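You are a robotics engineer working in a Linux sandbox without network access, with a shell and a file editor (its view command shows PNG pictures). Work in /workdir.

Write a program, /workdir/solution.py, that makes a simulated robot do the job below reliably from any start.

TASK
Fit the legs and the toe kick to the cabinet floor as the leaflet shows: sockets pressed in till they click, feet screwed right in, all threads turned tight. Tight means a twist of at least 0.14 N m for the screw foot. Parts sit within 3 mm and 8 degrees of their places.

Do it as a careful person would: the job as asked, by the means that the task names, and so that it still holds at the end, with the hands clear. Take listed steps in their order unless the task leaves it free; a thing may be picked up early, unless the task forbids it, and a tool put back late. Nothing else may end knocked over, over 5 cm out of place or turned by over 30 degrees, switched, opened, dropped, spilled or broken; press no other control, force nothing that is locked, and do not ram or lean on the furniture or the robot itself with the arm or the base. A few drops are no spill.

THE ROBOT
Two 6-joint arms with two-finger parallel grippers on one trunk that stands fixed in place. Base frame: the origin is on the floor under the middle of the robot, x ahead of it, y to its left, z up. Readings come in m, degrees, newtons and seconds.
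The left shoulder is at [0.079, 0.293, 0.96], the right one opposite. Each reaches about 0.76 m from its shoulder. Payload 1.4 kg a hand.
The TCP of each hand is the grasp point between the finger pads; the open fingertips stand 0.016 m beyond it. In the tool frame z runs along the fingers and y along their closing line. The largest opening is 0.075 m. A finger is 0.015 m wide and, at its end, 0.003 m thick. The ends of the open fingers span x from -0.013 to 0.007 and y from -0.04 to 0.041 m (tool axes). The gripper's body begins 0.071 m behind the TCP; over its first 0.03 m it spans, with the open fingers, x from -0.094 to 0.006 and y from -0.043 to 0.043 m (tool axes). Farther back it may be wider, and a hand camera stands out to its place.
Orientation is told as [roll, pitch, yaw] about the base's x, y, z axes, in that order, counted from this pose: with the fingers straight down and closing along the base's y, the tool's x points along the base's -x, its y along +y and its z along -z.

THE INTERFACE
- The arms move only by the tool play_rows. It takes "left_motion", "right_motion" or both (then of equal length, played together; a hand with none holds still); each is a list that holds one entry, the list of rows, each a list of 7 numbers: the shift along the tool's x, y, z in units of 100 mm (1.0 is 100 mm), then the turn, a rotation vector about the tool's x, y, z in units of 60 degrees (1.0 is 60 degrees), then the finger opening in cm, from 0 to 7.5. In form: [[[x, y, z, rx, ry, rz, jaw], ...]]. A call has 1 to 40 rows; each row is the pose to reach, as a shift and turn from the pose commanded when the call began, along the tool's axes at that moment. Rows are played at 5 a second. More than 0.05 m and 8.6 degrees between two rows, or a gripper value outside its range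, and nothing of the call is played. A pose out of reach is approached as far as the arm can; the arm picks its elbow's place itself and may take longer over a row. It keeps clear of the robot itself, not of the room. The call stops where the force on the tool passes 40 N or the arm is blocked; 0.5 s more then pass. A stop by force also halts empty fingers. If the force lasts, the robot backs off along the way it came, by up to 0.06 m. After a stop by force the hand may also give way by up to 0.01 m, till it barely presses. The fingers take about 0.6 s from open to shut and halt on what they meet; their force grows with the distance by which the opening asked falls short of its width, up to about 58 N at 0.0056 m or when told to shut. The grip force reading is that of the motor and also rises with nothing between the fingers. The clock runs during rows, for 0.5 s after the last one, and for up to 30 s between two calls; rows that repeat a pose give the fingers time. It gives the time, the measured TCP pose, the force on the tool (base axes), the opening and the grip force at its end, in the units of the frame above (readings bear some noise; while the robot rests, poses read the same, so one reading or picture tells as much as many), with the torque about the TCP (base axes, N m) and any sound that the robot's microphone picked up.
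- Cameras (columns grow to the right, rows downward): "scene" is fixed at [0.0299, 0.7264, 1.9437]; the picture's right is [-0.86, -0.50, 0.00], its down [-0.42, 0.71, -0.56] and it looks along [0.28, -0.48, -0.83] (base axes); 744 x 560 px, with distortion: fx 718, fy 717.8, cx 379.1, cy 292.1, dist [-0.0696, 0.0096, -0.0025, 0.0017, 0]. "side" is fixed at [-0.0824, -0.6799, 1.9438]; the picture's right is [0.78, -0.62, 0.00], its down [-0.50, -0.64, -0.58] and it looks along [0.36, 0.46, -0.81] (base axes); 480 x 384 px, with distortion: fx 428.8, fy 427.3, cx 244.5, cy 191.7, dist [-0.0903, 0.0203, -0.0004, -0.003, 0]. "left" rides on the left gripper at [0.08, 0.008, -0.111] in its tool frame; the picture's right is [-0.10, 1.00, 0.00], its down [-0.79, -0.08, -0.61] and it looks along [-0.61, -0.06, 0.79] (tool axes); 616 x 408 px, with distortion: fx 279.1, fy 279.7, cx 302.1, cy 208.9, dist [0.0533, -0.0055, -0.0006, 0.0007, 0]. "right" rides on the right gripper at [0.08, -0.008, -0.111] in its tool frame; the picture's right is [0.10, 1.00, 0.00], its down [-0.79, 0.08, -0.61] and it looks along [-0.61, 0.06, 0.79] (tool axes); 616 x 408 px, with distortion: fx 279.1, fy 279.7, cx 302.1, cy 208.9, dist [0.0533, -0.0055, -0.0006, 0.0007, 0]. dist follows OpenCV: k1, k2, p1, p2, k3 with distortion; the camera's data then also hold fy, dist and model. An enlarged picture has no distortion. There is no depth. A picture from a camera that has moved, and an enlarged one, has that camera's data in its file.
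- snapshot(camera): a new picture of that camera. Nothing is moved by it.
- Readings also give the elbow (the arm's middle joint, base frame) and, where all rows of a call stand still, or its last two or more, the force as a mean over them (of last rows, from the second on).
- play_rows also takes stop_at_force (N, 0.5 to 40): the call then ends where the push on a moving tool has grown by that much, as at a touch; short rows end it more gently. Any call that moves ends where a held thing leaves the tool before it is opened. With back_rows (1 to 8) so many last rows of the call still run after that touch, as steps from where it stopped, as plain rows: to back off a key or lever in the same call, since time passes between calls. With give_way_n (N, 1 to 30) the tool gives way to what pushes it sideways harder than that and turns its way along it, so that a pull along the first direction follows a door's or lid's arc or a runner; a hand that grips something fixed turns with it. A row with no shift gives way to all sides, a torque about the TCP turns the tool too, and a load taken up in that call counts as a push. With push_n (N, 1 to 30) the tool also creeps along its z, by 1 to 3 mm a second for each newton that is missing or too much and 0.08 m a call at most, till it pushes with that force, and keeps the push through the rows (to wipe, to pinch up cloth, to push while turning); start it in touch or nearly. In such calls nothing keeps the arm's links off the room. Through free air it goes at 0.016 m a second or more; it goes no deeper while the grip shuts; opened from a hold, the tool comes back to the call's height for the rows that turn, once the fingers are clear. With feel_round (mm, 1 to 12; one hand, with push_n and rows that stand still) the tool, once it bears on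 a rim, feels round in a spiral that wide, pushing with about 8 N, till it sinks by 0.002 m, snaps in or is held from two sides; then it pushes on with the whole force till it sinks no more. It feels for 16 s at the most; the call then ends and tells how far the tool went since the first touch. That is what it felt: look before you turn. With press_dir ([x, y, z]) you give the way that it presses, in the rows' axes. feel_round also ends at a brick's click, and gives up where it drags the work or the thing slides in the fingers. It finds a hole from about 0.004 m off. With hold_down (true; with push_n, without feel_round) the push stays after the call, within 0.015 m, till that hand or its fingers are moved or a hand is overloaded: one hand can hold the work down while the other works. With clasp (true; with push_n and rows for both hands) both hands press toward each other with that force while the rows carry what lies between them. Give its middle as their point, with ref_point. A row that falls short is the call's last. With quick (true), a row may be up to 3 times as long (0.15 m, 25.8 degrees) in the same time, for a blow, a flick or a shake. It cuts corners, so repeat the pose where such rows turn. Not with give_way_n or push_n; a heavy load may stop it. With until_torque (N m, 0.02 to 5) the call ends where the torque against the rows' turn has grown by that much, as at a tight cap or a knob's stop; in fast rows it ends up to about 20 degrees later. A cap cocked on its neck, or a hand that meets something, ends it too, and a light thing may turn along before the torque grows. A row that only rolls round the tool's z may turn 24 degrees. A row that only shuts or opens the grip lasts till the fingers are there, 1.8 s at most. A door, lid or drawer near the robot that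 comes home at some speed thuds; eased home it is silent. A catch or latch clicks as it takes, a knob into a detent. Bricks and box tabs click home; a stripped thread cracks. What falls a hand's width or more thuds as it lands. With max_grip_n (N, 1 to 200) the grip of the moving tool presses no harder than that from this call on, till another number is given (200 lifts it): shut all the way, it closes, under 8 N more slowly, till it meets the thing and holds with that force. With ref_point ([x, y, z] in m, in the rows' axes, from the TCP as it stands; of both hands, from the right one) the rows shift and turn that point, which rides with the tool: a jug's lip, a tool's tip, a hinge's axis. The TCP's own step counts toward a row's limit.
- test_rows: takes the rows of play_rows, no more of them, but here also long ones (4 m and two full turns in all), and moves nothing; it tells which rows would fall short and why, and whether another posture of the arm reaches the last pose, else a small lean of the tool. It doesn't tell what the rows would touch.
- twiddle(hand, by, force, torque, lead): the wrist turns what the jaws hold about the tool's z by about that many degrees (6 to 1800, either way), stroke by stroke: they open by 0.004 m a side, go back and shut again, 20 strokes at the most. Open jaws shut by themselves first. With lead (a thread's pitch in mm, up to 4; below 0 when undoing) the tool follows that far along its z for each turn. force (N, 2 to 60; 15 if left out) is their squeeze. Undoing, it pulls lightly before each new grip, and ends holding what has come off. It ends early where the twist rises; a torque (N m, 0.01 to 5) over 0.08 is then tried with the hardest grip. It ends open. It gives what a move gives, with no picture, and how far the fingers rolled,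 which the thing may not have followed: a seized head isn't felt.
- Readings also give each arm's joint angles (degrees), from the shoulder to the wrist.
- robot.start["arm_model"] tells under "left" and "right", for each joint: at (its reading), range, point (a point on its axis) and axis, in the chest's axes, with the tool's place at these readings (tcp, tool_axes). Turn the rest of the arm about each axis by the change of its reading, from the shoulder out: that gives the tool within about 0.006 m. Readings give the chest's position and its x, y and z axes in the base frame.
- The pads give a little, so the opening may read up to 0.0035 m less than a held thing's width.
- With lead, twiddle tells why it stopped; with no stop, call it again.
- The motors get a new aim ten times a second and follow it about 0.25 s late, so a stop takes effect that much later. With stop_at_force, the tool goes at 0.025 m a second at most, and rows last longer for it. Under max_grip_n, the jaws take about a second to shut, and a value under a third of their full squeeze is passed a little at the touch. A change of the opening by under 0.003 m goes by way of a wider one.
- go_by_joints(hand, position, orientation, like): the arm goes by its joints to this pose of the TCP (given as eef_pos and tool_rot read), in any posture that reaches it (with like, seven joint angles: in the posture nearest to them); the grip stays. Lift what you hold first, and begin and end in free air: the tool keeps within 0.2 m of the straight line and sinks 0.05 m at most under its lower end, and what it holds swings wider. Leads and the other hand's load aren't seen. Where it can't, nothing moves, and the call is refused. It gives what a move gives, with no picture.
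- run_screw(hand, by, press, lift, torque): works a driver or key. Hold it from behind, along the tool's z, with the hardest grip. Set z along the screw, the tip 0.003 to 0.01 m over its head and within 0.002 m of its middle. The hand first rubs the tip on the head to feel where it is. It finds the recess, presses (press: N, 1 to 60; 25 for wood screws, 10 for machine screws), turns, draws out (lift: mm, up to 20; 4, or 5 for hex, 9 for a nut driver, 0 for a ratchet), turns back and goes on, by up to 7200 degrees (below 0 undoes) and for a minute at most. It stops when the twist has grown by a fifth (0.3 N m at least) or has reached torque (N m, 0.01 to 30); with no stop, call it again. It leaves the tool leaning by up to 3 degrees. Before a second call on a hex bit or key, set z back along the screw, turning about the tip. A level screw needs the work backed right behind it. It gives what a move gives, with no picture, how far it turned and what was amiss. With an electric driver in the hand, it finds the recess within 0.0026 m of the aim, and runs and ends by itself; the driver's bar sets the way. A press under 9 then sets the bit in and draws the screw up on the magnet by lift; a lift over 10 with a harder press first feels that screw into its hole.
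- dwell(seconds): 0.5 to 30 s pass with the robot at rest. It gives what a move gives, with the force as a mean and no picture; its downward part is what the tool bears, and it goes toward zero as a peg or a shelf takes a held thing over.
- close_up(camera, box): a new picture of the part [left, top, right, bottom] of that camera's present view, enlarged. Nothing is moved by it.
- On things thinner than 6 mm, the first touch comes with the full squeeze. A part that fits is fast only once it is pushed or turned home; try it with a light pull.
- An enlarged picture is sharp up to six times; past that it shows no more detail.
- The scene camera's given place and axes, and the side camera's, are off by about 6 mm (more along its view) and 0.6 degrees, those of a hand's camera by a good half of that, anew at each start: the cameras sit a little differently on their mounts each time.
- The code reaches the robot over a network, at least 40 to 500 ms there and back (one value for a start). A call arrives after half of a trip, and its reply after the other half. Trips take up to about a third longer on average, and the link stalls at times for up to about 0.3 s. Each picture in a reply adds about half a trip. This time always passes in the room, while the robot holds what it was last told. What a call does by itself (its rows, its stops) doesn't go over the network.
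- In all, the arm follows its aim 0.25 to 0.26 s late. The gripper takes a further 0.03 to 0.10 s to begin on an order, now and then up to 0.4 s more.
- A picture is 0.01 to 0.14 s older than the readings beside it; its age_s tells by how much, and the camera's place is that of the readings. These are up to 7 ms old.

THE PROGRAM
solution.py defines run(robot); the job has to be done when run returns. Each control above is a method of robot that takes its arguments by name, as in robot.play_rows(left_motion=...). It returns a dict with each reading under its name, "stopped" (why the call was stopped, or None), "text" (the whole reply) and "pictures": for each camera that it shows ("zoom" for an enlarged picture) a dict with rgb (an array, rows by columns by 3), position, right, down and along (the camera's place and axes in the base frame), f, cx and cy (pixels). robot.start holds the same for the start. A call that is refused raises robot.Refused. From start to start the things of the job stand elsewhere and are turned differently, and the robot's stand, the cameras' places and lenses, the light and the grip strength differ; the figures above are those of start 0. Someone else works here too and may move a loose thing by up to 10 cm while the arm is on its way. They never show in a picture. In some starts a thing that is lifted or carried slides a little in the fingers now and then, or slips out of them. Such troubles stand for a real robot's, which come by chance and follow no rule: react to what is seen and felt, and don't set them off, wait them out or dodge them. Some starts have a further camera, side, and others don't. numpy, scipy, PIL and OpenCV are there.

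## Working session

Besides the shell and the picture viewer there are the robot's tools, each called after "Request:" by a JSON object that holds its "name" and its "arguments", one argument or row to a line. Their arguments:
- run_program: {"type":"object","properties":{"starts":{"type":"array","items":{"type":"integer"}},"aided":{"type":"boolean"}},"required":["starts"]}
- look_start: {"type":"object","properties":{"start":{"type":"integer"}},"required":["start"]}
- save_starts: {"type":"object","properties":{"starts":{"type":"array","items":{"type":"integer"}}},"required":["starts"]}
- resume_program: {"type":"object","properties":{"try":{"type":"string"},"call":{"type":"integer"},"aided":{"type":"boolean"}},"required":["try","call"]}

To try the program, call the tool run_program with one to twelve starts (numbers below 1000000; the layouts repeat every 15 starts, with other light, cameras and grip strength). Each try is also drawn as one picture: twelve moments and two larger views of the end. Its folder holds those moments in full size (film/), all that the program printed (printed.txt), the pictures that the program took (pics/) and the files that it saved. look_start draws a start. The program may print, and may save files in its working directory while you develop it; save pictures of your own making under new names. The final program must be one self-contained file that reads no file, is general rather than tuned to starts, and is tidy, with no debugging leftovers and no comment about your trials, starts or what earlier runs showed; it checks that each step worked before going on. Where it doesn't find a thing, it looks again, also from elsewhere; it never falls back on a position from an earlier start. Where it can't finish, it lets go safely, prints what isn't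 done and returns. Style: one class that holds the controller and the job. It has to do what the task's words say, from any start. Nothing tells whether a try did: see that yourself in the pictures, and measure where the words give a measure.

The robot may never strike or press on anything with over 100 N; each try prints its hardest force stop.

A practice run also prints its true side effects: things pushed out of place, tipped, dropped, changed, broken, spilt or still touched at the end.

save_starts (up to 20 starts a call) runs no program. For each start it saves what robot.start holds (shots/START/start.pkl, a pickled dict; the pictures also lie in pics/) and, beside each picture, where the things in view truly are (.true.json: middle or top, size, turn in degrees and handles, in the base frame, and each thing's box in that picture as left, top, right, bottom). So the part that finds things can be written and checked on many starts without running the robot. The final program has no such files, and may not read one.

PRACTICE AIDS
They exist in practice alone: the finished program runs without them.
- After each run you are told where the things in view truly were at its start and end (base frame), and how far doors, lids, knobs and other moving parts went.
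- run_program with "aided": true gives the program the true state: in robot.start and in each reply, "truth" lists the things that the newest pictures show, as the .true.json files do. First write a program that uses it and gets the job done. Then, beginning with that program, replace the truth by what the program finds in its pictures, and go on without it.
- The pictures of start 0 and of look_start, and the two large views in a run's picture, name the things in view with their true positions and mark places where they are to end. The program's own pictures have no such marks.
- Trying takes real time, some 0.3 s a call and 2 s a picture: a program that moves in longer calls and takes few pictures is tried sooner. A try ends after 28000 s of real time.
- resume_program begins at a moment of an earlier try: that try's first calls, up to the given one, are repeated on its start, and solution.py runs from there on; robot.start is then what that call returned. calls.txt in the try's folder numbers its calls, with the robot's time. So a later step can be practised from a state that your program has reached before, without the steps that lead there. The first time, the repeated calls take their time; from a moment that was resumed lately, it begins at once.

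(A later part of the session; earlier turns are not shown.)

View /tmp/a.png

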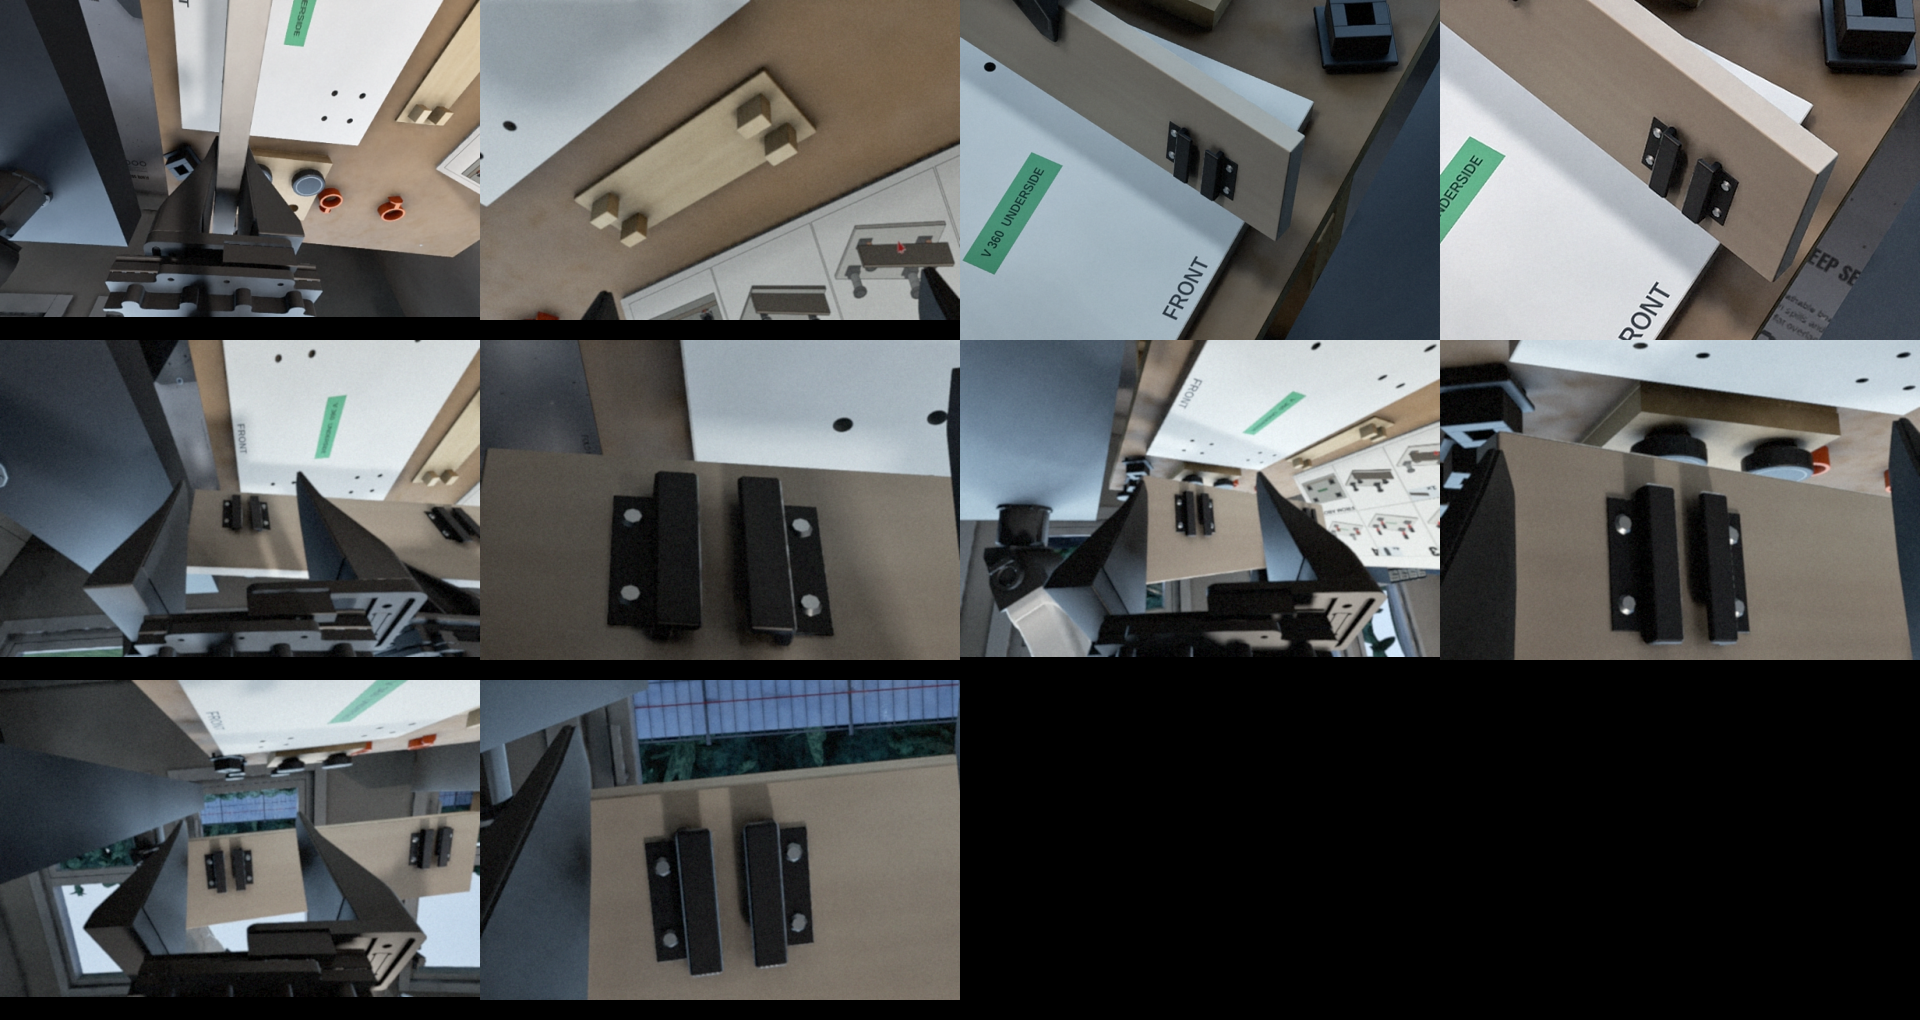

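```bash
cd /workdir && wc -l src/*.py dev/*.py tools/*.py && cat build.sh && ls runs | head -80
```

```text
  209 src/a_geometry.py
  128 src/b_camera.py
  194 src/c_shapes.py
   28 src/d_parts.py
  222 src/j_control.py
   39 dev/base0.py
  112 dev/common.py
   27 dev/e1.py
   31 dev/e2.py
   38 dev/e3.py
   18 dev/e4.py
   60 dev/e5.py
   27 dev/e6.py
   67 dev/e7.py
   28 tools/cam.py
   23 tools/conv.py
   47 tools/dv.py
   46 tools/fitkin.py
   25 tools/fitkin2.py
   12 tools/layouts.py
    8 tools/mont.py
   45 tools/pnp.py
   41 tools/pnp2.py
 1475 total
#!/bin/bash
# build.sh [dev file]: joins the sources to solution.py
cd /workdir
if [ -n "$1" ]; then cat src/[a-y]_*.py dev/common.py "$1" > solution.py; else cat src/[a-z]_*.py > solution.py; fi
cat src/[a-y]_*.py > lib.py
python3 -m py_compile solution.py
002_start0
003_start8
004_start3
004_start7
004_start8
005_start3
006_start4
007_start3
007_start4
008_start10
009_start10
010_start10
010_start4
011_start10
012_start10
013_start15
013_start16
013_start17
013_start18
013_start19
013_start20
013_start21
013_start22
013_start23
013_start24
013_start27
013_start28
```

```bash
cd /workdir && cat src/a_geometry.py src/b_camera.py
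```

```text
"""Fits the legs and the toe kick to the cabinet floor.

Everything is worked out in the floor's frame: the origin lies on the bench under the middle of the hole
pattern, x points to the floor's back, y to its left and z up. Lengths are in metres, angles in radians.
"""
import itertools
from functools import lru_cache
from types import SimpleNamespace

import cv2
import numpy as np
from scipy import ndimage
from scipy.optimize import least_squares
from scipy.spatial import ConvexHull
from scipy.spatial.transform import Rotation

MM = 0.001
DEG = np.pi / 180
HANDS = ("left", "right")
BENCH_HEIGHT = 0.74
FLOOR_TOP = 18 * MM
FLOOR_X = (-0.157, 0.123)
FLOOR_Y = (-0.18, 0.18)
LEGS = np.array([(0.075, 0.12), (0.075, -0.12), (-0.075, 0.12), (-0.075, -0.12)])
PEGS = np.array([(x, y) for x in (-19 * MM, 19 * MM) for y in (-19 * MM, 19 * MM)])
HOLES = np.array([(*(leg + peg), FLOOR_TOP) for leg in LEGS for peg in PEGS])
UP = np.array([0.0, 0.0, 1.0])
FINGERS_DOWN = np.diag([-1.0, 1.0, -1.0])
OPEN = 75 * MM
STIFFNESS = np.array([80.0, 80.0, 80.0, 10.0, 10.0, 10.0])  # N m per radian that a joint trails its aim


# ---------------------------------------------------------------------------------------------- rigid poses

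def rigid(axes=np.eye(3), place=(0.0, 0.0, 0.0)):
    """4 x 4 poses from axes and places; both may be stacks."""
    axes, place = np.asarray(axes, float), np.asarray(place, float)
    pose = np.zeros(np.broadcast_shapes(axes.shape[:-2], place.shape[:-1]) + (4, 4))
    pose[..., :3, :3], pose[..., :3, 3], pose[..., 3, 3] = axes, place, 1.0
    return pose


def shift(x=0.0, y=0.0, z=0.0):
    return rigid(place=(x, y, z))


def about(axis, angle):
    """Turns about the x (0), y (1) or z (2) axis."""
    angle = np.asarray(angle, float)
    axes = np.zeros(angle.shape + (3, 3))
    i, j = (axis + 1) % 3, (axis + 2) % 3
    axes[..., axis, axis] = 1.0
    axes[..., i, i] = axes[..., j, j] = np.cos(angle)
    axes[..., j, i] = np.sin(angle)
    axes[..., i, j] = -np.sin(angle)
    return axes


def spin(axis, angle):
    return rigid(about(axis, angle))


def level(x, y, z, yaw=0.0):
    return rigid(about(2, yaw), (x, y, z))


def inverse(pose):
    axes = np.swapaxes(pose[..., :3, :3], -1, -2)
    return rigid(axes, -(axes @ pose[..., :3, 3:])[..., 0])


def carry(pose, points):
    return np.asarray(points) @ np.swapaxes(pose[..., :3, :3], -1, -2) + pose[..., None, :3, 3]


def from_twist(twist):
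    """The pose with this shift and rotation vector."""
    twist = np.asarray(twist, float)
    return rigid(Rotation.from_rotvec(twist[..., 3:]).as_matrix(), twist[..., :3])


def to_twist(pose):
    return np.concatenate([pose[..., :3, 3], Rotation.from_matrix(pose[..., :3, :3]).as_rotvec()], -1)


def blend(start, end, share):
    """Poses at these shares of the straight way between two poses."""
    return start @ from_twist(np.multiply.outer(share, to_twist(inverse(start) @ end)))


def heading(pose):
    return np.arctan2(pose[..., 1, 0], pose[..., 0, 0])


def lean(pose):
    return np.arccos(np.clip(pose[..., 2, 2], -1, 1))


def wrap(angle, period=2 * np.pi):
    return (angle + period / 2) % period - period / 2


def unit(vector):
    return vector / np.maximum(np.linalg.norm(vector, axis=-1, keepdims=True), 1e-12)


def apart(a, b):
    """Distance between the origins of two poses."""
    return np.linalg.norm(a[..., :3, 3] - b[..., :3, 3], axis=-1)


def tool_pose(place, yaw=0.0, pitch=0.0):
    """A hand whose fingers close level and lean by pitch towards yaw, with the camera below them."""
    return rigid(about(2, yaw) @ about(1, -np.asarray(pitch)) @ FINGERS_DOWN, place)


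# ----------------------------------------------------------------------------------------------- kinematics
# Joints: swivel, shoulder, elbow, wrist pitch, wrist bend, roll.

def arm_links(model, chest):
    """Link lengths and joint limits out of the robot's own description of an arm."""
    point, axis = np.array(model["point"]) + chest, np.array(model["axis"])
    at, limits = np.radians(model["at"]), np.radians(model["range"])
    outward = np.cross(axis[1], UP)
    upper, fore = point[3] - point[1], point[4] - point[3]
    wrist = point[5] - axis[5] * (axis[5] @ (point[5] - point[4]))
    swivel = np.abs(limits[0]).min()
    return SimpleNamespace(
        base=np.array([*point[0, :2], point[1, 2]]), shoulder=outward @ (point[1] - point[0]),
        upper=np.linalg.norm(upper), fore=np.linalg.norm(fore), wrist=np.linalg.norm(wrist - point[4]),
        crank=np.arctan2(outward @ fore, fore[2]) - at[1] - at[3],
        tcp=np.array(model["tool_axes"]) @ (np.array(model["tcp"]) + chest - wrist),
        limits=np.array([(-swivel, swivel), limits[1], limits[3], limits[4], limits[5] - np.pi / 2, limits[6]]))


def arm_points(links, joints):
    """Places of the elbow, the wrist's pitch axis and the wrist's centre."""
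    swivel, shoulder, elbow, pitch = np.moveaxis(joints, -1, 0)[:4]
    out, up, points = links.shoulder, 0.0, []
    for length, angle in ((links.upper, shoulder), (links.fore, shoulder + elbow + links.crank),
                          (links.wrist, shoulder + elbow + pitch)):
        out, up = out + length * np.sin(angle), up + length * np.cos(angle)
        points.append(links.base + np.stack([out * np.cos(swivel), out * np.sin(swivel), up], -1))
    return points


def forward(links, joints):
    axes = (about(2, joints[..., 0]) @ about(1, joints[..., 1:4].sum(-1))
            @ about(0, joints[..., 4]) @ about(2, joints[..., 5]))
    return rigid(axes, arm_points(links, joints)[2] + axes @ links.tcp)


def backward(links, pose):
    """Joints for a pose, elbow up, and the length by which the arm could still stretch."""
    wrist = pose[..., :3, 3] - pose[..., :3, :3] @ links.tcp - links.base
    swivel = np.arctan2(wrist[..., 1], wrist[..., 0])
    axes = about(2, -swivel) @ pose[..., :3, :3]
    slope = np.arctan2(axes[..., 0, 2], axes[..., 2, 2]) % (2 * np.pi)
    out = np.hypot(wrist[..., 0], wrist[..., 1]) - links.shoulder - links.wrist * np.sin(slope)
    up = wrist[..., 2] - links.wrist * np.cos(slope)
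    span = np.hypot(out, up)
    fold = np.arccos(np.clip((span ** 2 - links.upper ** 2 - links.fore ** 2) / (2 * links.upper * links.fore), -1, 1))
    shoulder = np.arctan2(out, up) - np.arctan2(links.fore * np.sin(fold), links.upper + links.fore * np.cos(fold))
    elbow = fold - links.crank
    joints = np.stack([swivel, shoulder, elbow, slope - shoulder - elbow, -np.arcsin(np.clip(axes[..., 1, 2], -1, 1)),
                       np.arctan2(axes[..., 1, 0], axes[..., 1, 1])], -1)
    return joints, links.upper + links.fore - span


def jacobian(links, joints):
    """Shift and turn of the TCP, in the base's axes, per radian of each joint."""
    step = 1e-5
    here, moved = forward(links, joints), forward(links, joints + step * np.eye(6))
    turn = Rotation.from_matrix(moved[:, :3, :3] @ here[:3, :3].T).as_rotvec()
    return np.hstack([moved[:, :3, 3] - here[:3, 3], turn]).T / step


# What the readings don't tell is held in one vector of errors per arm.
ZEROS, SAG, PLAY, STAND, MOUNT = slice(0, 6), slice(6, 12), slice(12, 18), slice(18, 24), slice(24, 30)
ERROR_SPREAD = np.r_[np.array([0.5, 0.7, 0.7, 4, 3, 4]) * DEG, np.array([0.01, 0.4, 0.4, 0.5, 0.4, 0.01]) * DEG,
                     [0.1 * DEG] * 6, [25 * MM] * 3, [1 * DEG] * 3, [2.5 * MM] * 3, [0.3 * DEG] * 3]


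def joint_errors(errors, joints, play=0.0):
    """How far the links stand from what the motors read."""
    shoulder, fore, slope = (joints[..., 1:n].sum(-1) for n in (2, 3, 4))
    none, hand = np.zeros_like(slope), np.sin(slope) * np.cos(joints[..., 4])
    load = np.stack([none, np.sin(shoulder) + 0.7 * np.sin(fore) + 0.2 * hand - 1, np.sin(fore) + 0.3 * hand - 1,
                     hand, np.sin(joints[..., 4]) * np.cos(slope), none], -1)
    return errors[ZEROS] + errors[SAG] * load + errors[PLAY] * play


def true_stand(arm, errors):
    """From the robot's base frame to the floor's frame, as this arm sees it."""
    return arm.stand @ rigid(place=arm.links.base) @ from_twist(errors[STAND]) @ rigid(place=-arm.links.base)


def true_pose(arm, joints, play=0.0, errors=None):
    errors = arm.errors if errors is None else errors
    return true_stand(arm, errors) @ forward(arm.links, joints + joint_errors(errors, joints, play))


def joints_for(arm, pose):
    """Motor angles that truly put the TCP at a pose, and how much room (radians) the tightest joint has left."""
    links, stretch = backward(arm.links, inverse(true_stand(arm, arm.errors)) @ pose)
    joints = links - joint_errors(arm.errors, links)
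    room = np.minimum(joints - arm.links.limits[:, 0], arm.links.limits[:, 1] - joints).min(-1)
    fold = np.minimum(joints[..., 2], links[..., 2]) + arm.links.crank
    return joints, np.minimum(room, np.where(stretch > 0, (fold - 8 * DEG) / 2, stretch * 10 - 4 * DEG))


# -------------------------------------------------------------------------------------------------- pictures

def make_view(picture):
    """A picture with its lens; pose is the camera's as the robot gives it, until it is corrected."""
    axes = np.array([picture[name] for name in ("right", "down", "along")], float).T
    left, _, right = np.linalg.svd(axes)
    return SimpleNamespace(
        rgb=np.asarray(picture["rgb"]), pose=rigid(left @ right, picture["position"]),
        focal=np.array([picture["f"], picture.get("fy", picture["f"])], float),
        centre=np.array([picture["cx"], picture["cy"]], float),
        dist=np.array(picture["dist"] if picture.get("dist") is not None else np.zeros(5), float),
        size=np.array(picture["rgb"].shape[1::-1]), hand=None, screens=[], blurs={})


def project(view, points, pose=None):
    """Pixels of points; those behind the camera or beyond the lens's reach land far outside the picture."""
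    pose = view.pose if pose is None else pose
    local = (points - pose[:3, 3]) @ pose[:3, :3]
    depth = np.maximum(local[..., 2], 1e-4)
    x, y = local[..., 0] / depth, local[..., 1] / depth
    if view.dist.any():
        k1, k2, p1, p2, k3 = view.dist
        r2 = np.minimum(x * x + y * y, 2.5)
        gain = 1 + r2 * (k1 + r2 * (k2 + r2 * k3))
        x, y = x * gain + 2 * p1 * x * y + p2 * (r2 + 2 * x * x), y * gain + p1 * (r2 + 2 * y * y) + 2 * p2 * x * y
    return np.clip(np.stack([x, y], -1) * view.focal + view.centre, -1e4, 1e4)


def in_picture(view, pixels, border=2):
    return ((pixels >= border) & (pixels < view.size - 1 - border)).all(-1)


def rays(view, pixels):
    """Directions of pixels in the camera's own axes."""
    lens = np.array([[view.focal[0], 0, view.centre[0]], [0, view.focal[1], view.centre[1]], [0, 0, 1]])
    flat = cv2.undistortPoints(np.asarray(pixels, float).reshape(-1, 1, 2), lens, view.dist)[:, 0]
    return np.c_[flat, np.ones(len(flat))]


def on_plane(pose, directions, height):
    directions = directions @ pose[:3, :3].T
    return pose[:3, 3] + directions * ((height - pose[2, 3]) / np.minimum(directions[:, 2], -1e-6))[:, None]


def sample(image, pixels):
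    pixels = np.asarray(pixels, np.float32)
    return cv2.remap(image, pixels[..., 0], pixels[..., 1], cv2.INTER_LINEAR, borderMode=cv2.BORDER_REPLICATE)


def dark_spots(view, width):
    """Centres of small dark ovals on a light ground, up to about width pixels across."""
    grey = view.rgb.astype(np.float32).mean(2)
    size = 2 * int(0.7 * width) + 3
    ground = cv2.morphologyEx(cv2.GaussianBlur(grey, (0, 0), 0.7), cv2.MORPH_CLOSE, np.ones((size, size), np.uint8))
    dark = (ground - grey) / (ground + 1)
    labels, _ = ndimage.label((dark > 0.27) & (ground > 0.3 * np.percentile(grey, 98)))
    spots = []
    for number, box in enumerate(ndimage.find_objects(labels), 1):
        spot = labels[box] == number
        if max(spot.shape) > 1.3 * width + 2 or spot.sum() < max(3, 0.5 * spot.size, 0.015 * width ** 2):
            continue
        box = tuple(slice(max(side.start - 2, 0), side.stop + 2) for side in box)
        weight = np.clip(dark[box] - 0.1, 0, 0.35)
        rim = np.r_[weight[0], weight[-1], weight[:, 0], weight[:, -1]]
        if rim.max() < 0.12:
            row, column = ndimage.center_of_mass(weight)
            spots.append((box[1].start + column, box[0].start + row))
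    return np.array(spots).reshape(-1, 2)


def match_pattern(points):
    """The level pose of the hole pattern among points, with its back facing away from the robot, or None."""
    best, best_score = None, 5.5
    gaps = points[None, :, :2] - points[:, None, :2]
    for first, second in zip(*np.nonzero(np.abs(np.linalg.norm(gaps, axis=2) - 38 * MM) < 3 * MM)):
        for turn, hole in itertools.product((0, np.pi / 2), HOLES):
            pose = level(*points[first, :2], 0, np.arctan2(*gaps[first, second, ::-1]) + turn) @ shift(*-hole[:2])
            for reach in (15 * MM, 7 * MM):
                distance = np.linalg.norm(carry(pose, HOLES)[:, None, :2] - points[None, :, :2], axis=2)
                near = distance.min(1) < reach
                if near.sum() < 6:
                    break
                model, seen = HOLES[near, :2] @ [1, 1j], points[distance.argmin(1)[near], :2] @ [1, 1j]
                yaw = np.angle(np.vdot(model - model.mean(), seen - seen.mean()))
                middle = seen.mean() - np.exp(1j * yaw) * model.mean()
                pose = level(middle.real, middle.imag, 0, yaw)
            else:
                score = np.clip(1.2 - distance.min(1) / (10 * MM), 0, 1).sum()
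                if score > best_score and len(set(np.nonzero(near)[0] // 4)) > 2:
                    best, best_score = pose, score
    if best is not None and best[:2, 0] @ best[:2, 3] < 0:
        best = best @ spin(2, np.pi)
    return best


def pose_from_holes(view, spots, guess, spread, reach):
    """The camera's pose from the holes that lie within reach (pixels) of where a guess puts them.

    Gives the pose, its covariance in the camera's axes and the number of holes, or None.
    """
    pose, fit = guess, None
    for reach in (reach, max(reach / 3, 1.5), 1.2):
        distance = np.linalg.norm(project(view, HOLES, pose)[:, None] - spots[None], axis=2)
        near = distance.min(1, initial=np.inf) < reach
        if near.sum() < 4:
            return None
        holes, pixels = HOLES[near], spots[distance.argmin(1)[near]]
        fit = least_squares(lambda twist: np.r_[(project(view, holes, guess @ from_twist(twist)) - pixels).ravel() / 0.15,
                                                twist / spread], np.zeros(6), loss="soft_l1", x_scale=spread)
        pose = guess @ from_twist(fit.x)
    return SimpleNamespace(pose=pose, covariance=np.linalg.inv(fit.jac.T @ fit.jac), count=len(holes))


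def search_holes(view, spots, tcp):
    """Like pose_from_holes for a hand's camera whose pose may still be off by several degrees about the TCP."""
    directions, guesses = rays(view, spots), []
    for turn in itertools.product(np.arange(-9, 10, 3) * DEG, repeat=3):
        guess = tcp @ from_twist(np.r_[0, 0, 0, turn]) @ inverse(tcp) @ view.pose
        offsets = (HOLES[None, :, :2] - on_plane(guess, directions, FLOOR_TOP)[:, None, :2]).reshape(-1, 2)
        offsets = offsets[np.linalg.norm(offsets, axis=1) < 45 * MM]
        if len(offsets):
            votes = np.clip(1 - np.linalg.norm(offsets[:, None] - offsets[None], axis=2) / (8 * MM), 0, 1).sum(1)
            guesses.append((votes.max(), shift(*offsets[votes.argmax()]) @ guess))
    guesses.sort(key=lambda entry: -entry[0])
    fits = [pose_from_holes(view, spots, guess, np.r_[[0.03] * 3, [0.1] * 3], 8) for _, guess in guesses[:6]]
    return max((fit for fit in fits if fit and fit.count >= 8), key=lambda fit: fit.count, default=None)
```

```bash
cd /workdir && cat src/c_shapes.py src/d_parts.py
```

```text
# ----------------------------------------------------------------------------------------------------- shapes
# A shape is a set of convex prisms with points along their edges. Sizes here are in millimetres.

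def box(x, y):
    return np.array([(x[0], y[0]), (x[1], y[0]), (x[1], y[1]), (x[0], y[1])], float)


def square(side):
    return box((-side / 2, side / 2), (-side / 2, side / 2))


def disc(diameter, sides=36):
    angles = np.arange(sides) * 2 * np.pi / sides
    return diameter / 2 * np.c_[np.cos(angles), np.sin(angles)]


def prism(outline, low, high, pose=np.eye(4), solid=True, spacing=2.5):
    """A prism over an anticlockwise outline; one that is not solid is a hole or a line, and shows its top alone."""
    sides = np.roll(outline, -1, 0) - outline
    tangents = np.c_[unit(sides), np.zeros(len(sides))]
    normals = np.cross(tangents, UP)
    edges = []
    for corner, side, tangent, normal, before in zip(outline, sides, tangents, normals, np.roll(normals, 1, 0)):
        runs = [(np.r_[corner, high], np.r_[side, 0], UP, normal if solid else UP, True)]
        if solid:
            runs += [(np.r_[corner, low], np.r_[side, 0], -UP, normal, True),
                     (np.r_[corner, low], UP * (high - low), before, normal, before @ normal < 0.9)]
        for start, run, first, second, sharp in runs:
            count = max(1, int(np.linalg.norm(run) / spacing + 0.3))
            edges += [np.r_[(start + run * (n + 0.5) / count) * MM, unit(run), first, second, sharp] for n in range(count)]
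    edges = np.array(edges)
    corners = carry(pose, np.array([(*corner, z) for corner in outline for z in (low, high)]) * MM)
    return SimpleNamespace(
        edges=np.hstack([carry(pose, edges[:, :3]), *(edges[:, n:n + 3] @ pose[:3, :3].T for n in (3, 6, 9)), edges[:, 12:]]),
        solids=[convex(corners)] if solid else [], corners=corners)


def convex(corners):
    """A convex body: its planes, and a ball round it."""
    middle = corners.mean(0)
    return SimpleNamespace(planes=np.unique(ConvexHull(corners).equations.round(7), axis=0), corners=corners,
                           middle=middle, radius=np.linalg.norm(corners - middle, axis=1).max())


def joined(*prisms):
    return SimpleNamespace(edges=np.vstack([one.edges for one in prisms]),
                           solids=[solid for one in prisms for solid in one.solids],
                           corners=np.vstack([one.corners for one in prisms]))


def hidden(points, eye, solids, pose=np.eye(4), margin=0.0):
    """Which points these solids, grown by a margin, hide from the eye."""
    points, eye = carry(inverse(pose), points), carry(inverse(pose), [eye])[0]
    ways = unit(points - eye)
    covered = np.zeros(len(points), bool)
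    for solid in solids:
        near = np.linalg.norm(np.cross(ways, solid.middle - eye), axis=1) < solid.radius + 2 * margin
        near = np.nonzero(near & ~covered)[0]
        outside = solid.planes[:, :3] @ eye + solid.planes[:, 3] - margin
        slope = (points[near] - eye) @ solid.planes[:, :3].T
        share = -outside / np.where(np.abs(slope) < 1e-9, 1e-9, slope)
        enter = np.where(slope <= -1e-9, share, 0).max(1, initial=0)
        covered[near] = enter < np.where(slope > -1e-9, share, 1).min(1, initial=1)
    return covered


def visible_edges(view, shape, pose, screens=()):
    """The rows of a shape's edges that a view shows, past the screens: pairs of a shape and its pose."""
    points, eye = shape.edges[:, :3], carry(inverse(pose), [view.pose[:3, 3]])[0]
    towards = unit(eye - points)
    first, second = (np.sum(towards * shape.edges[:, n:n + 3], 1) > 0 for n in (6, 9))
    rows = np.nonzero(np.where(shape.edges[:, 12] > 0, first | second, first != second))[0]
    rows = rows[in_picture(view, project(view, carry(pose, points[rows])), 4)]
    rows = rows[~hidden(points[rows] + towards[rows] * 0.4 * MM, eye, shape.solids)]
    for screen, screen_pose in (*view.screens, *screens):
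        lifted = carry(pose, points[rows] + towards[rows] * 1.5 * MM)
        rows = rows[~hidden(lifted, view.pose[:3, 3], screen.solids, screen_pose, 0.7 * MM)]
    return rows


def smoothed(view, level_number):
    """The picture at a contrast that shows dark things too, blurred by 2 ** level_number * 0.7 pixels."""
    if level_number not in view.blurs:
        toned = (view.rgb / np.float32(np.percentile(view.rgb[::4, ::4], 80) + 10) + np.float32(0.04)) ** np.float32(0.6)
        view.blurs[level_number] = cv2.GaussianBlur(toned.astype(np.float32), (0, 0), 0.7 * 2 ** level_number)
    return view.blurs[level_number]


def edge_profiles(view, shape, pose, reach, screens=(), steps=12):
    """How much of an edge the picture shows across each visible edge point, within reach (metres) either way.

    Gives the rows, the profiles, the shift across each edge per twist of the shape, and the profiles' step, in metres.
    """
    rows = visible_edges(view, shape, pose, screens)
    points, tangents = shape.edges[rows, :3], shape.edges[rows, 3:6]
    pixels = project(view, carry(pose, points))
    slopes = np.stack([project(view, carry(pose, points + 1e-5 * axis)) - pixels for axis in np.eye(3)], -1) / 1e-5
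    along = (slopes @ tangents[..., None])[..., 0]
    scale = view.focal[0] / np.linalg.norm(carry(pose, [shape.corners.mean(0)])[0] - view.pose[:3, 3])
    keep = np.linalg.norm(along, axis=1) > 0.25 * scale
    if not keep.any():
        return None
    rows, points, pixels, slopes, along = rows[keep], points[keep], pixels[keep], slopes[keep], unit(along[keep])
    across = along[:, ::-1] * [1, -1]
    step = max(reach * scale / steps, 0.5)
    image = smoothed(view, int(np.clip(np.log2(step * 1.3), 0, 4)))
    line = pixels[:, None] + np.arange(-steps - 1, steps + 2)[:, None] * step * across[:, None]
    wide = np.clip(scale * 0.7 * MM, 1, 5) * along[:, None]
    colours = [sample(image, line + n * wide) for n in (-1, 0, 1)]
    change = sum(colours) / 3
    change = np.linalg.norm(change[:, 2:] - change[:, :-2], axis=2) / min(step, 1.0)
    crossing = np.linalg.norm(colours[2] - colours[0], axis=2)[:, 1:-1] / max(1.0, np.linalg.norm(wide[0]) / step / 2)
    moves = (across[:, None] @ slopes)[:, 0] / scale
    return SimpleNamespace(rows=rows, change=change, clean=change / (change + 0.7 * crossing + 0.05),
                           moves=np.c_[moves, np.cross(points, moves)], step=step / scale, pixel=1 / scale)


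def edge_peaks(profile, count=3):
    """Offsets (metres) and weights of the clearest edges in each profile."""
    change = profile.change
    left, middle, right = change[:, :-2], change[:, 1:-1], change[:, 2:]
    weights = np.where((middle > left) & (middle >= right), profile.clean[:, 1:-1] ** 2, 0)
    weights *= (middle / ndimage.maximum_filter1d(change + 1e-6, 7, axis=1)[:, 1:-1]) ** 2
    offsets = np.arange(middle.shape[1]) - middle.shape[1] // 2 + (left - right) / np.minimum(2 * (left - 2 * middle + right), -1e-9)
    best = np.argsort(-weights, axis=1)[:, :count]
    weights = np.take_along_axis(weights, best, 1)
    return np.where(weights > 0, np.take_along_axis(offsets, best, 1), 0) * profile.step, weights


def edge_evidence(views, shape, pose, reach, screens):
    """The edge profiles of several views as one, with their peaks; None where too little of the shape shows."""
    profiles = [profile for profile in (edge_profiles(view, shape, pose, reach, screens) for view in views) if profile]
    if sum(len(profile.rows) for profile in profiles) < 8:
        return None
    offsets, weights = (np.vstack(column) for column in zip(*map(edge_peaks, profiles)))
    steps, pixels = (np.concatenate([np.full(len(profile.rows), getattr(profile, name)) for profile in profiles])
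                     for name in ("step", "pixel"))
    return SimpleNamespace(moves=np.vstack([profile.moves for profile in profiles]), offsets=offsets, weights=weights,
                           steps=steps, pixels=pixels, clean=np.vstack([profile.clean for profile in profiles]))


def likely_states(evidence, root, count):
    """The best few of many random states (twists in units of their spread), by the edges that they would lie on."""
    tries = np.vstack([np.zeros(6), np.random.default_rng(0).uniform(-2.3, 2.3, (1500, 6))])
    tries *= np.where(np.linalg.norm(evidence.moves @ root, axis=0) > 0.3 * np.linalg.norm(evidence.steps), 1, 0)
    tries[::2] *= 0.5
    marks = np.pad(ndimage.gaussian_filter1d(evidence.clean ** 2, 0.8, axis=1), ((0, 0), (1, 1)))
    shifts = tries @ (evidence.moves @ root).T / evidence.steps
    places = np.clip(np.rint(shifts).astype(int) + marks.shape[1] // 2, 0, marks.shape[1] - 1)
    merit, best = marks[np.arange(len(marks)), places].mean(1) - 0.002 * (tries ** 2).sum(1), []
    for _ in range(count):
        best.append(merit.argmax())
        merit[((shifts - shifts[best[-1]]) ** 2).mean(1) < 4] = -np.inf
    return tries[list(dict.fromkeys(best))]


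def refine_shape(views, shape, guess, root, state, reach, screens):
    """Draws a shape's edges onto the nearest ones in the views, with a shrinking reach."""
    for last in (False, False, True):
        evidence = edge_evidence(views, shape, guess @ from_twist(root @ state), 1.5 * MM if last else reach, screens)
        if evidence is None:
            return None
        moves, change = evidence.moves @ root, np.zeros(6)
        for width in (2.5, 2.0, 1.5, 1.2, 1.0):
            sigma = width * np.hypot(evidence.steps, 0.15 * MM)
            misses = evidence.offsets - (moves @ change)[:, None]
            belief = evidence.weights * np.exp(-0.5 * (misses / sigma[:, None]) ** 2)
            belief /= belief.sum(1, keepdims=True) + 0.08
            doubt = np.linalg.inv(moves.T @ (moves * (belief.sum(1) / (3 * sigma) ** 2)[:, None]) + np.eye(6))
            change = change + doubt @ (moves.T @ ((belief * misses).sum(1) / (3 * sigma) ** 2) - state - change)
        state, reach = state + change, max(reach / 2, 2 * MM)
    misses = (evidence.offsets - (moves @ change)[:, None]) / np.hypot(0.7 * evidence.pixels, 0.35 * MM)[:, None]
    found = (np.clip(evidence.weights / 0.3, 0, 1) * np.exp(-0.5 * misses ** 2)).max(1)
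    return SimpleNamespace(pose=guess @ from_twist(root @ state), covariance=root @ doubt @ root.T, score=found.mean(),
                           count=len(found), merit=found.mean() - 0.002 * state @ state)


def fit_shape(views, shape, guess, spread, screens=(), starts=4):
    """The pose of a shape whose edges lie best on those in the views, or None where too little of it shows.

    spread tells how far the guess may be off: six deviations in its own axes, or the root of a covariance.
    The result's score is the share of the visible edge points that were found.
    """
    root = np.diag(spread) if np.ndim(spread) == 1 else spread
    swings = root[:3] + np.cross(root[3:].T, shape.corners[:, None]).swapaxes(1, 2)
    reach = max(2.4 * np.linalg.norm(swings, axis=2).max(), 2 * MM)
    evidence = edge_evidence(views, shape, guess, reach, screens)
    if evidence is None:
        return None
    fits = [refine_shape(views, shape, guess, root, state, max(reach / 3, 2 * MM), screens)
            for state in likely_states(evidence, root, starts)]
    return max(filter(None, fits), key=lambda fit: fit.merit, default=None)


def finger_shape():
    """One finger in the tool's axes, with its pad in the plane y = 0."""
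    rings = [(16, -10, 4, 3), (-5, -16, 6, 8), (-35, -35, 7, 20), (-55, -50, 8, 29), (-71, -100, 8, 29)]
    corners = [np.array([(x, y, z) for x in (near, far) for y in (0, thick)]) * MM for z, near, far, thick in rings]
    return SimpleNamespace(solids=[convex(np.vstack(pair)) for pair in zip(corners, corners[1:])])


FINGER = finger_shape()


def finger_screens(tcp, gap):
    return [(FINGER, tcp @ shift(y=gap / 2)), (FINGER, tcp @ shift(y=-gap / 2) @ np.diag([1.0, -1.0, 1.0, 1.0]))]


# Each part's origin is the middle of its lowest face as it is fitted; the clip's tab points along -x.
SOCKET = joined(prism(square(53.2), 10, 13.5), prism(square(39.5), 13.5, 37), prism(square(19.8), 14, 37, solid=False),
                *(prism(disc(7, 12) + peg / MM, 0, 10) for peg in PEGS))
TUBE = joined(prism(disc(34), 20, 91), prism(disc(26.8), 20, 91, solid=False), prism(square(17.6), 0, 20, spacing=1.5))
FOOT = joined(prism(disc(54.2), 26.5, 41.3), prism(disc(23.8, 24), 0, 26.5),
              prism(disc(45.3), 41, 42, solid=False), prism(disc(40.8), 41, 42, solid=False))
CLIP = joined(prism(disc(42.5), 0, 18), prism(disc(35.4), 0, 18, solid=False), prism(box((-34.3, -20.5), (-4, 4)), 0, 18),
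              prism(np.array([(-10.7, 0), (10.7, 0), (10.7, 12), (6, 18), (-6, 18), (-10.7, 12)]), -37.1, -34.3,
                    spin(2, np.pi / 2) @ spin(0, np.pi / 2)))
# The toe kick's origin is the middle of its back's lower edge; its channels face +x.
KICK = joined(prism(box((-16, 0), (-180, 180)), 0, 100, spacing=6),
              *(prism(box((0, 8), (y - 15, y + 15)), 0, 45) for y in (-120, 120)))
```

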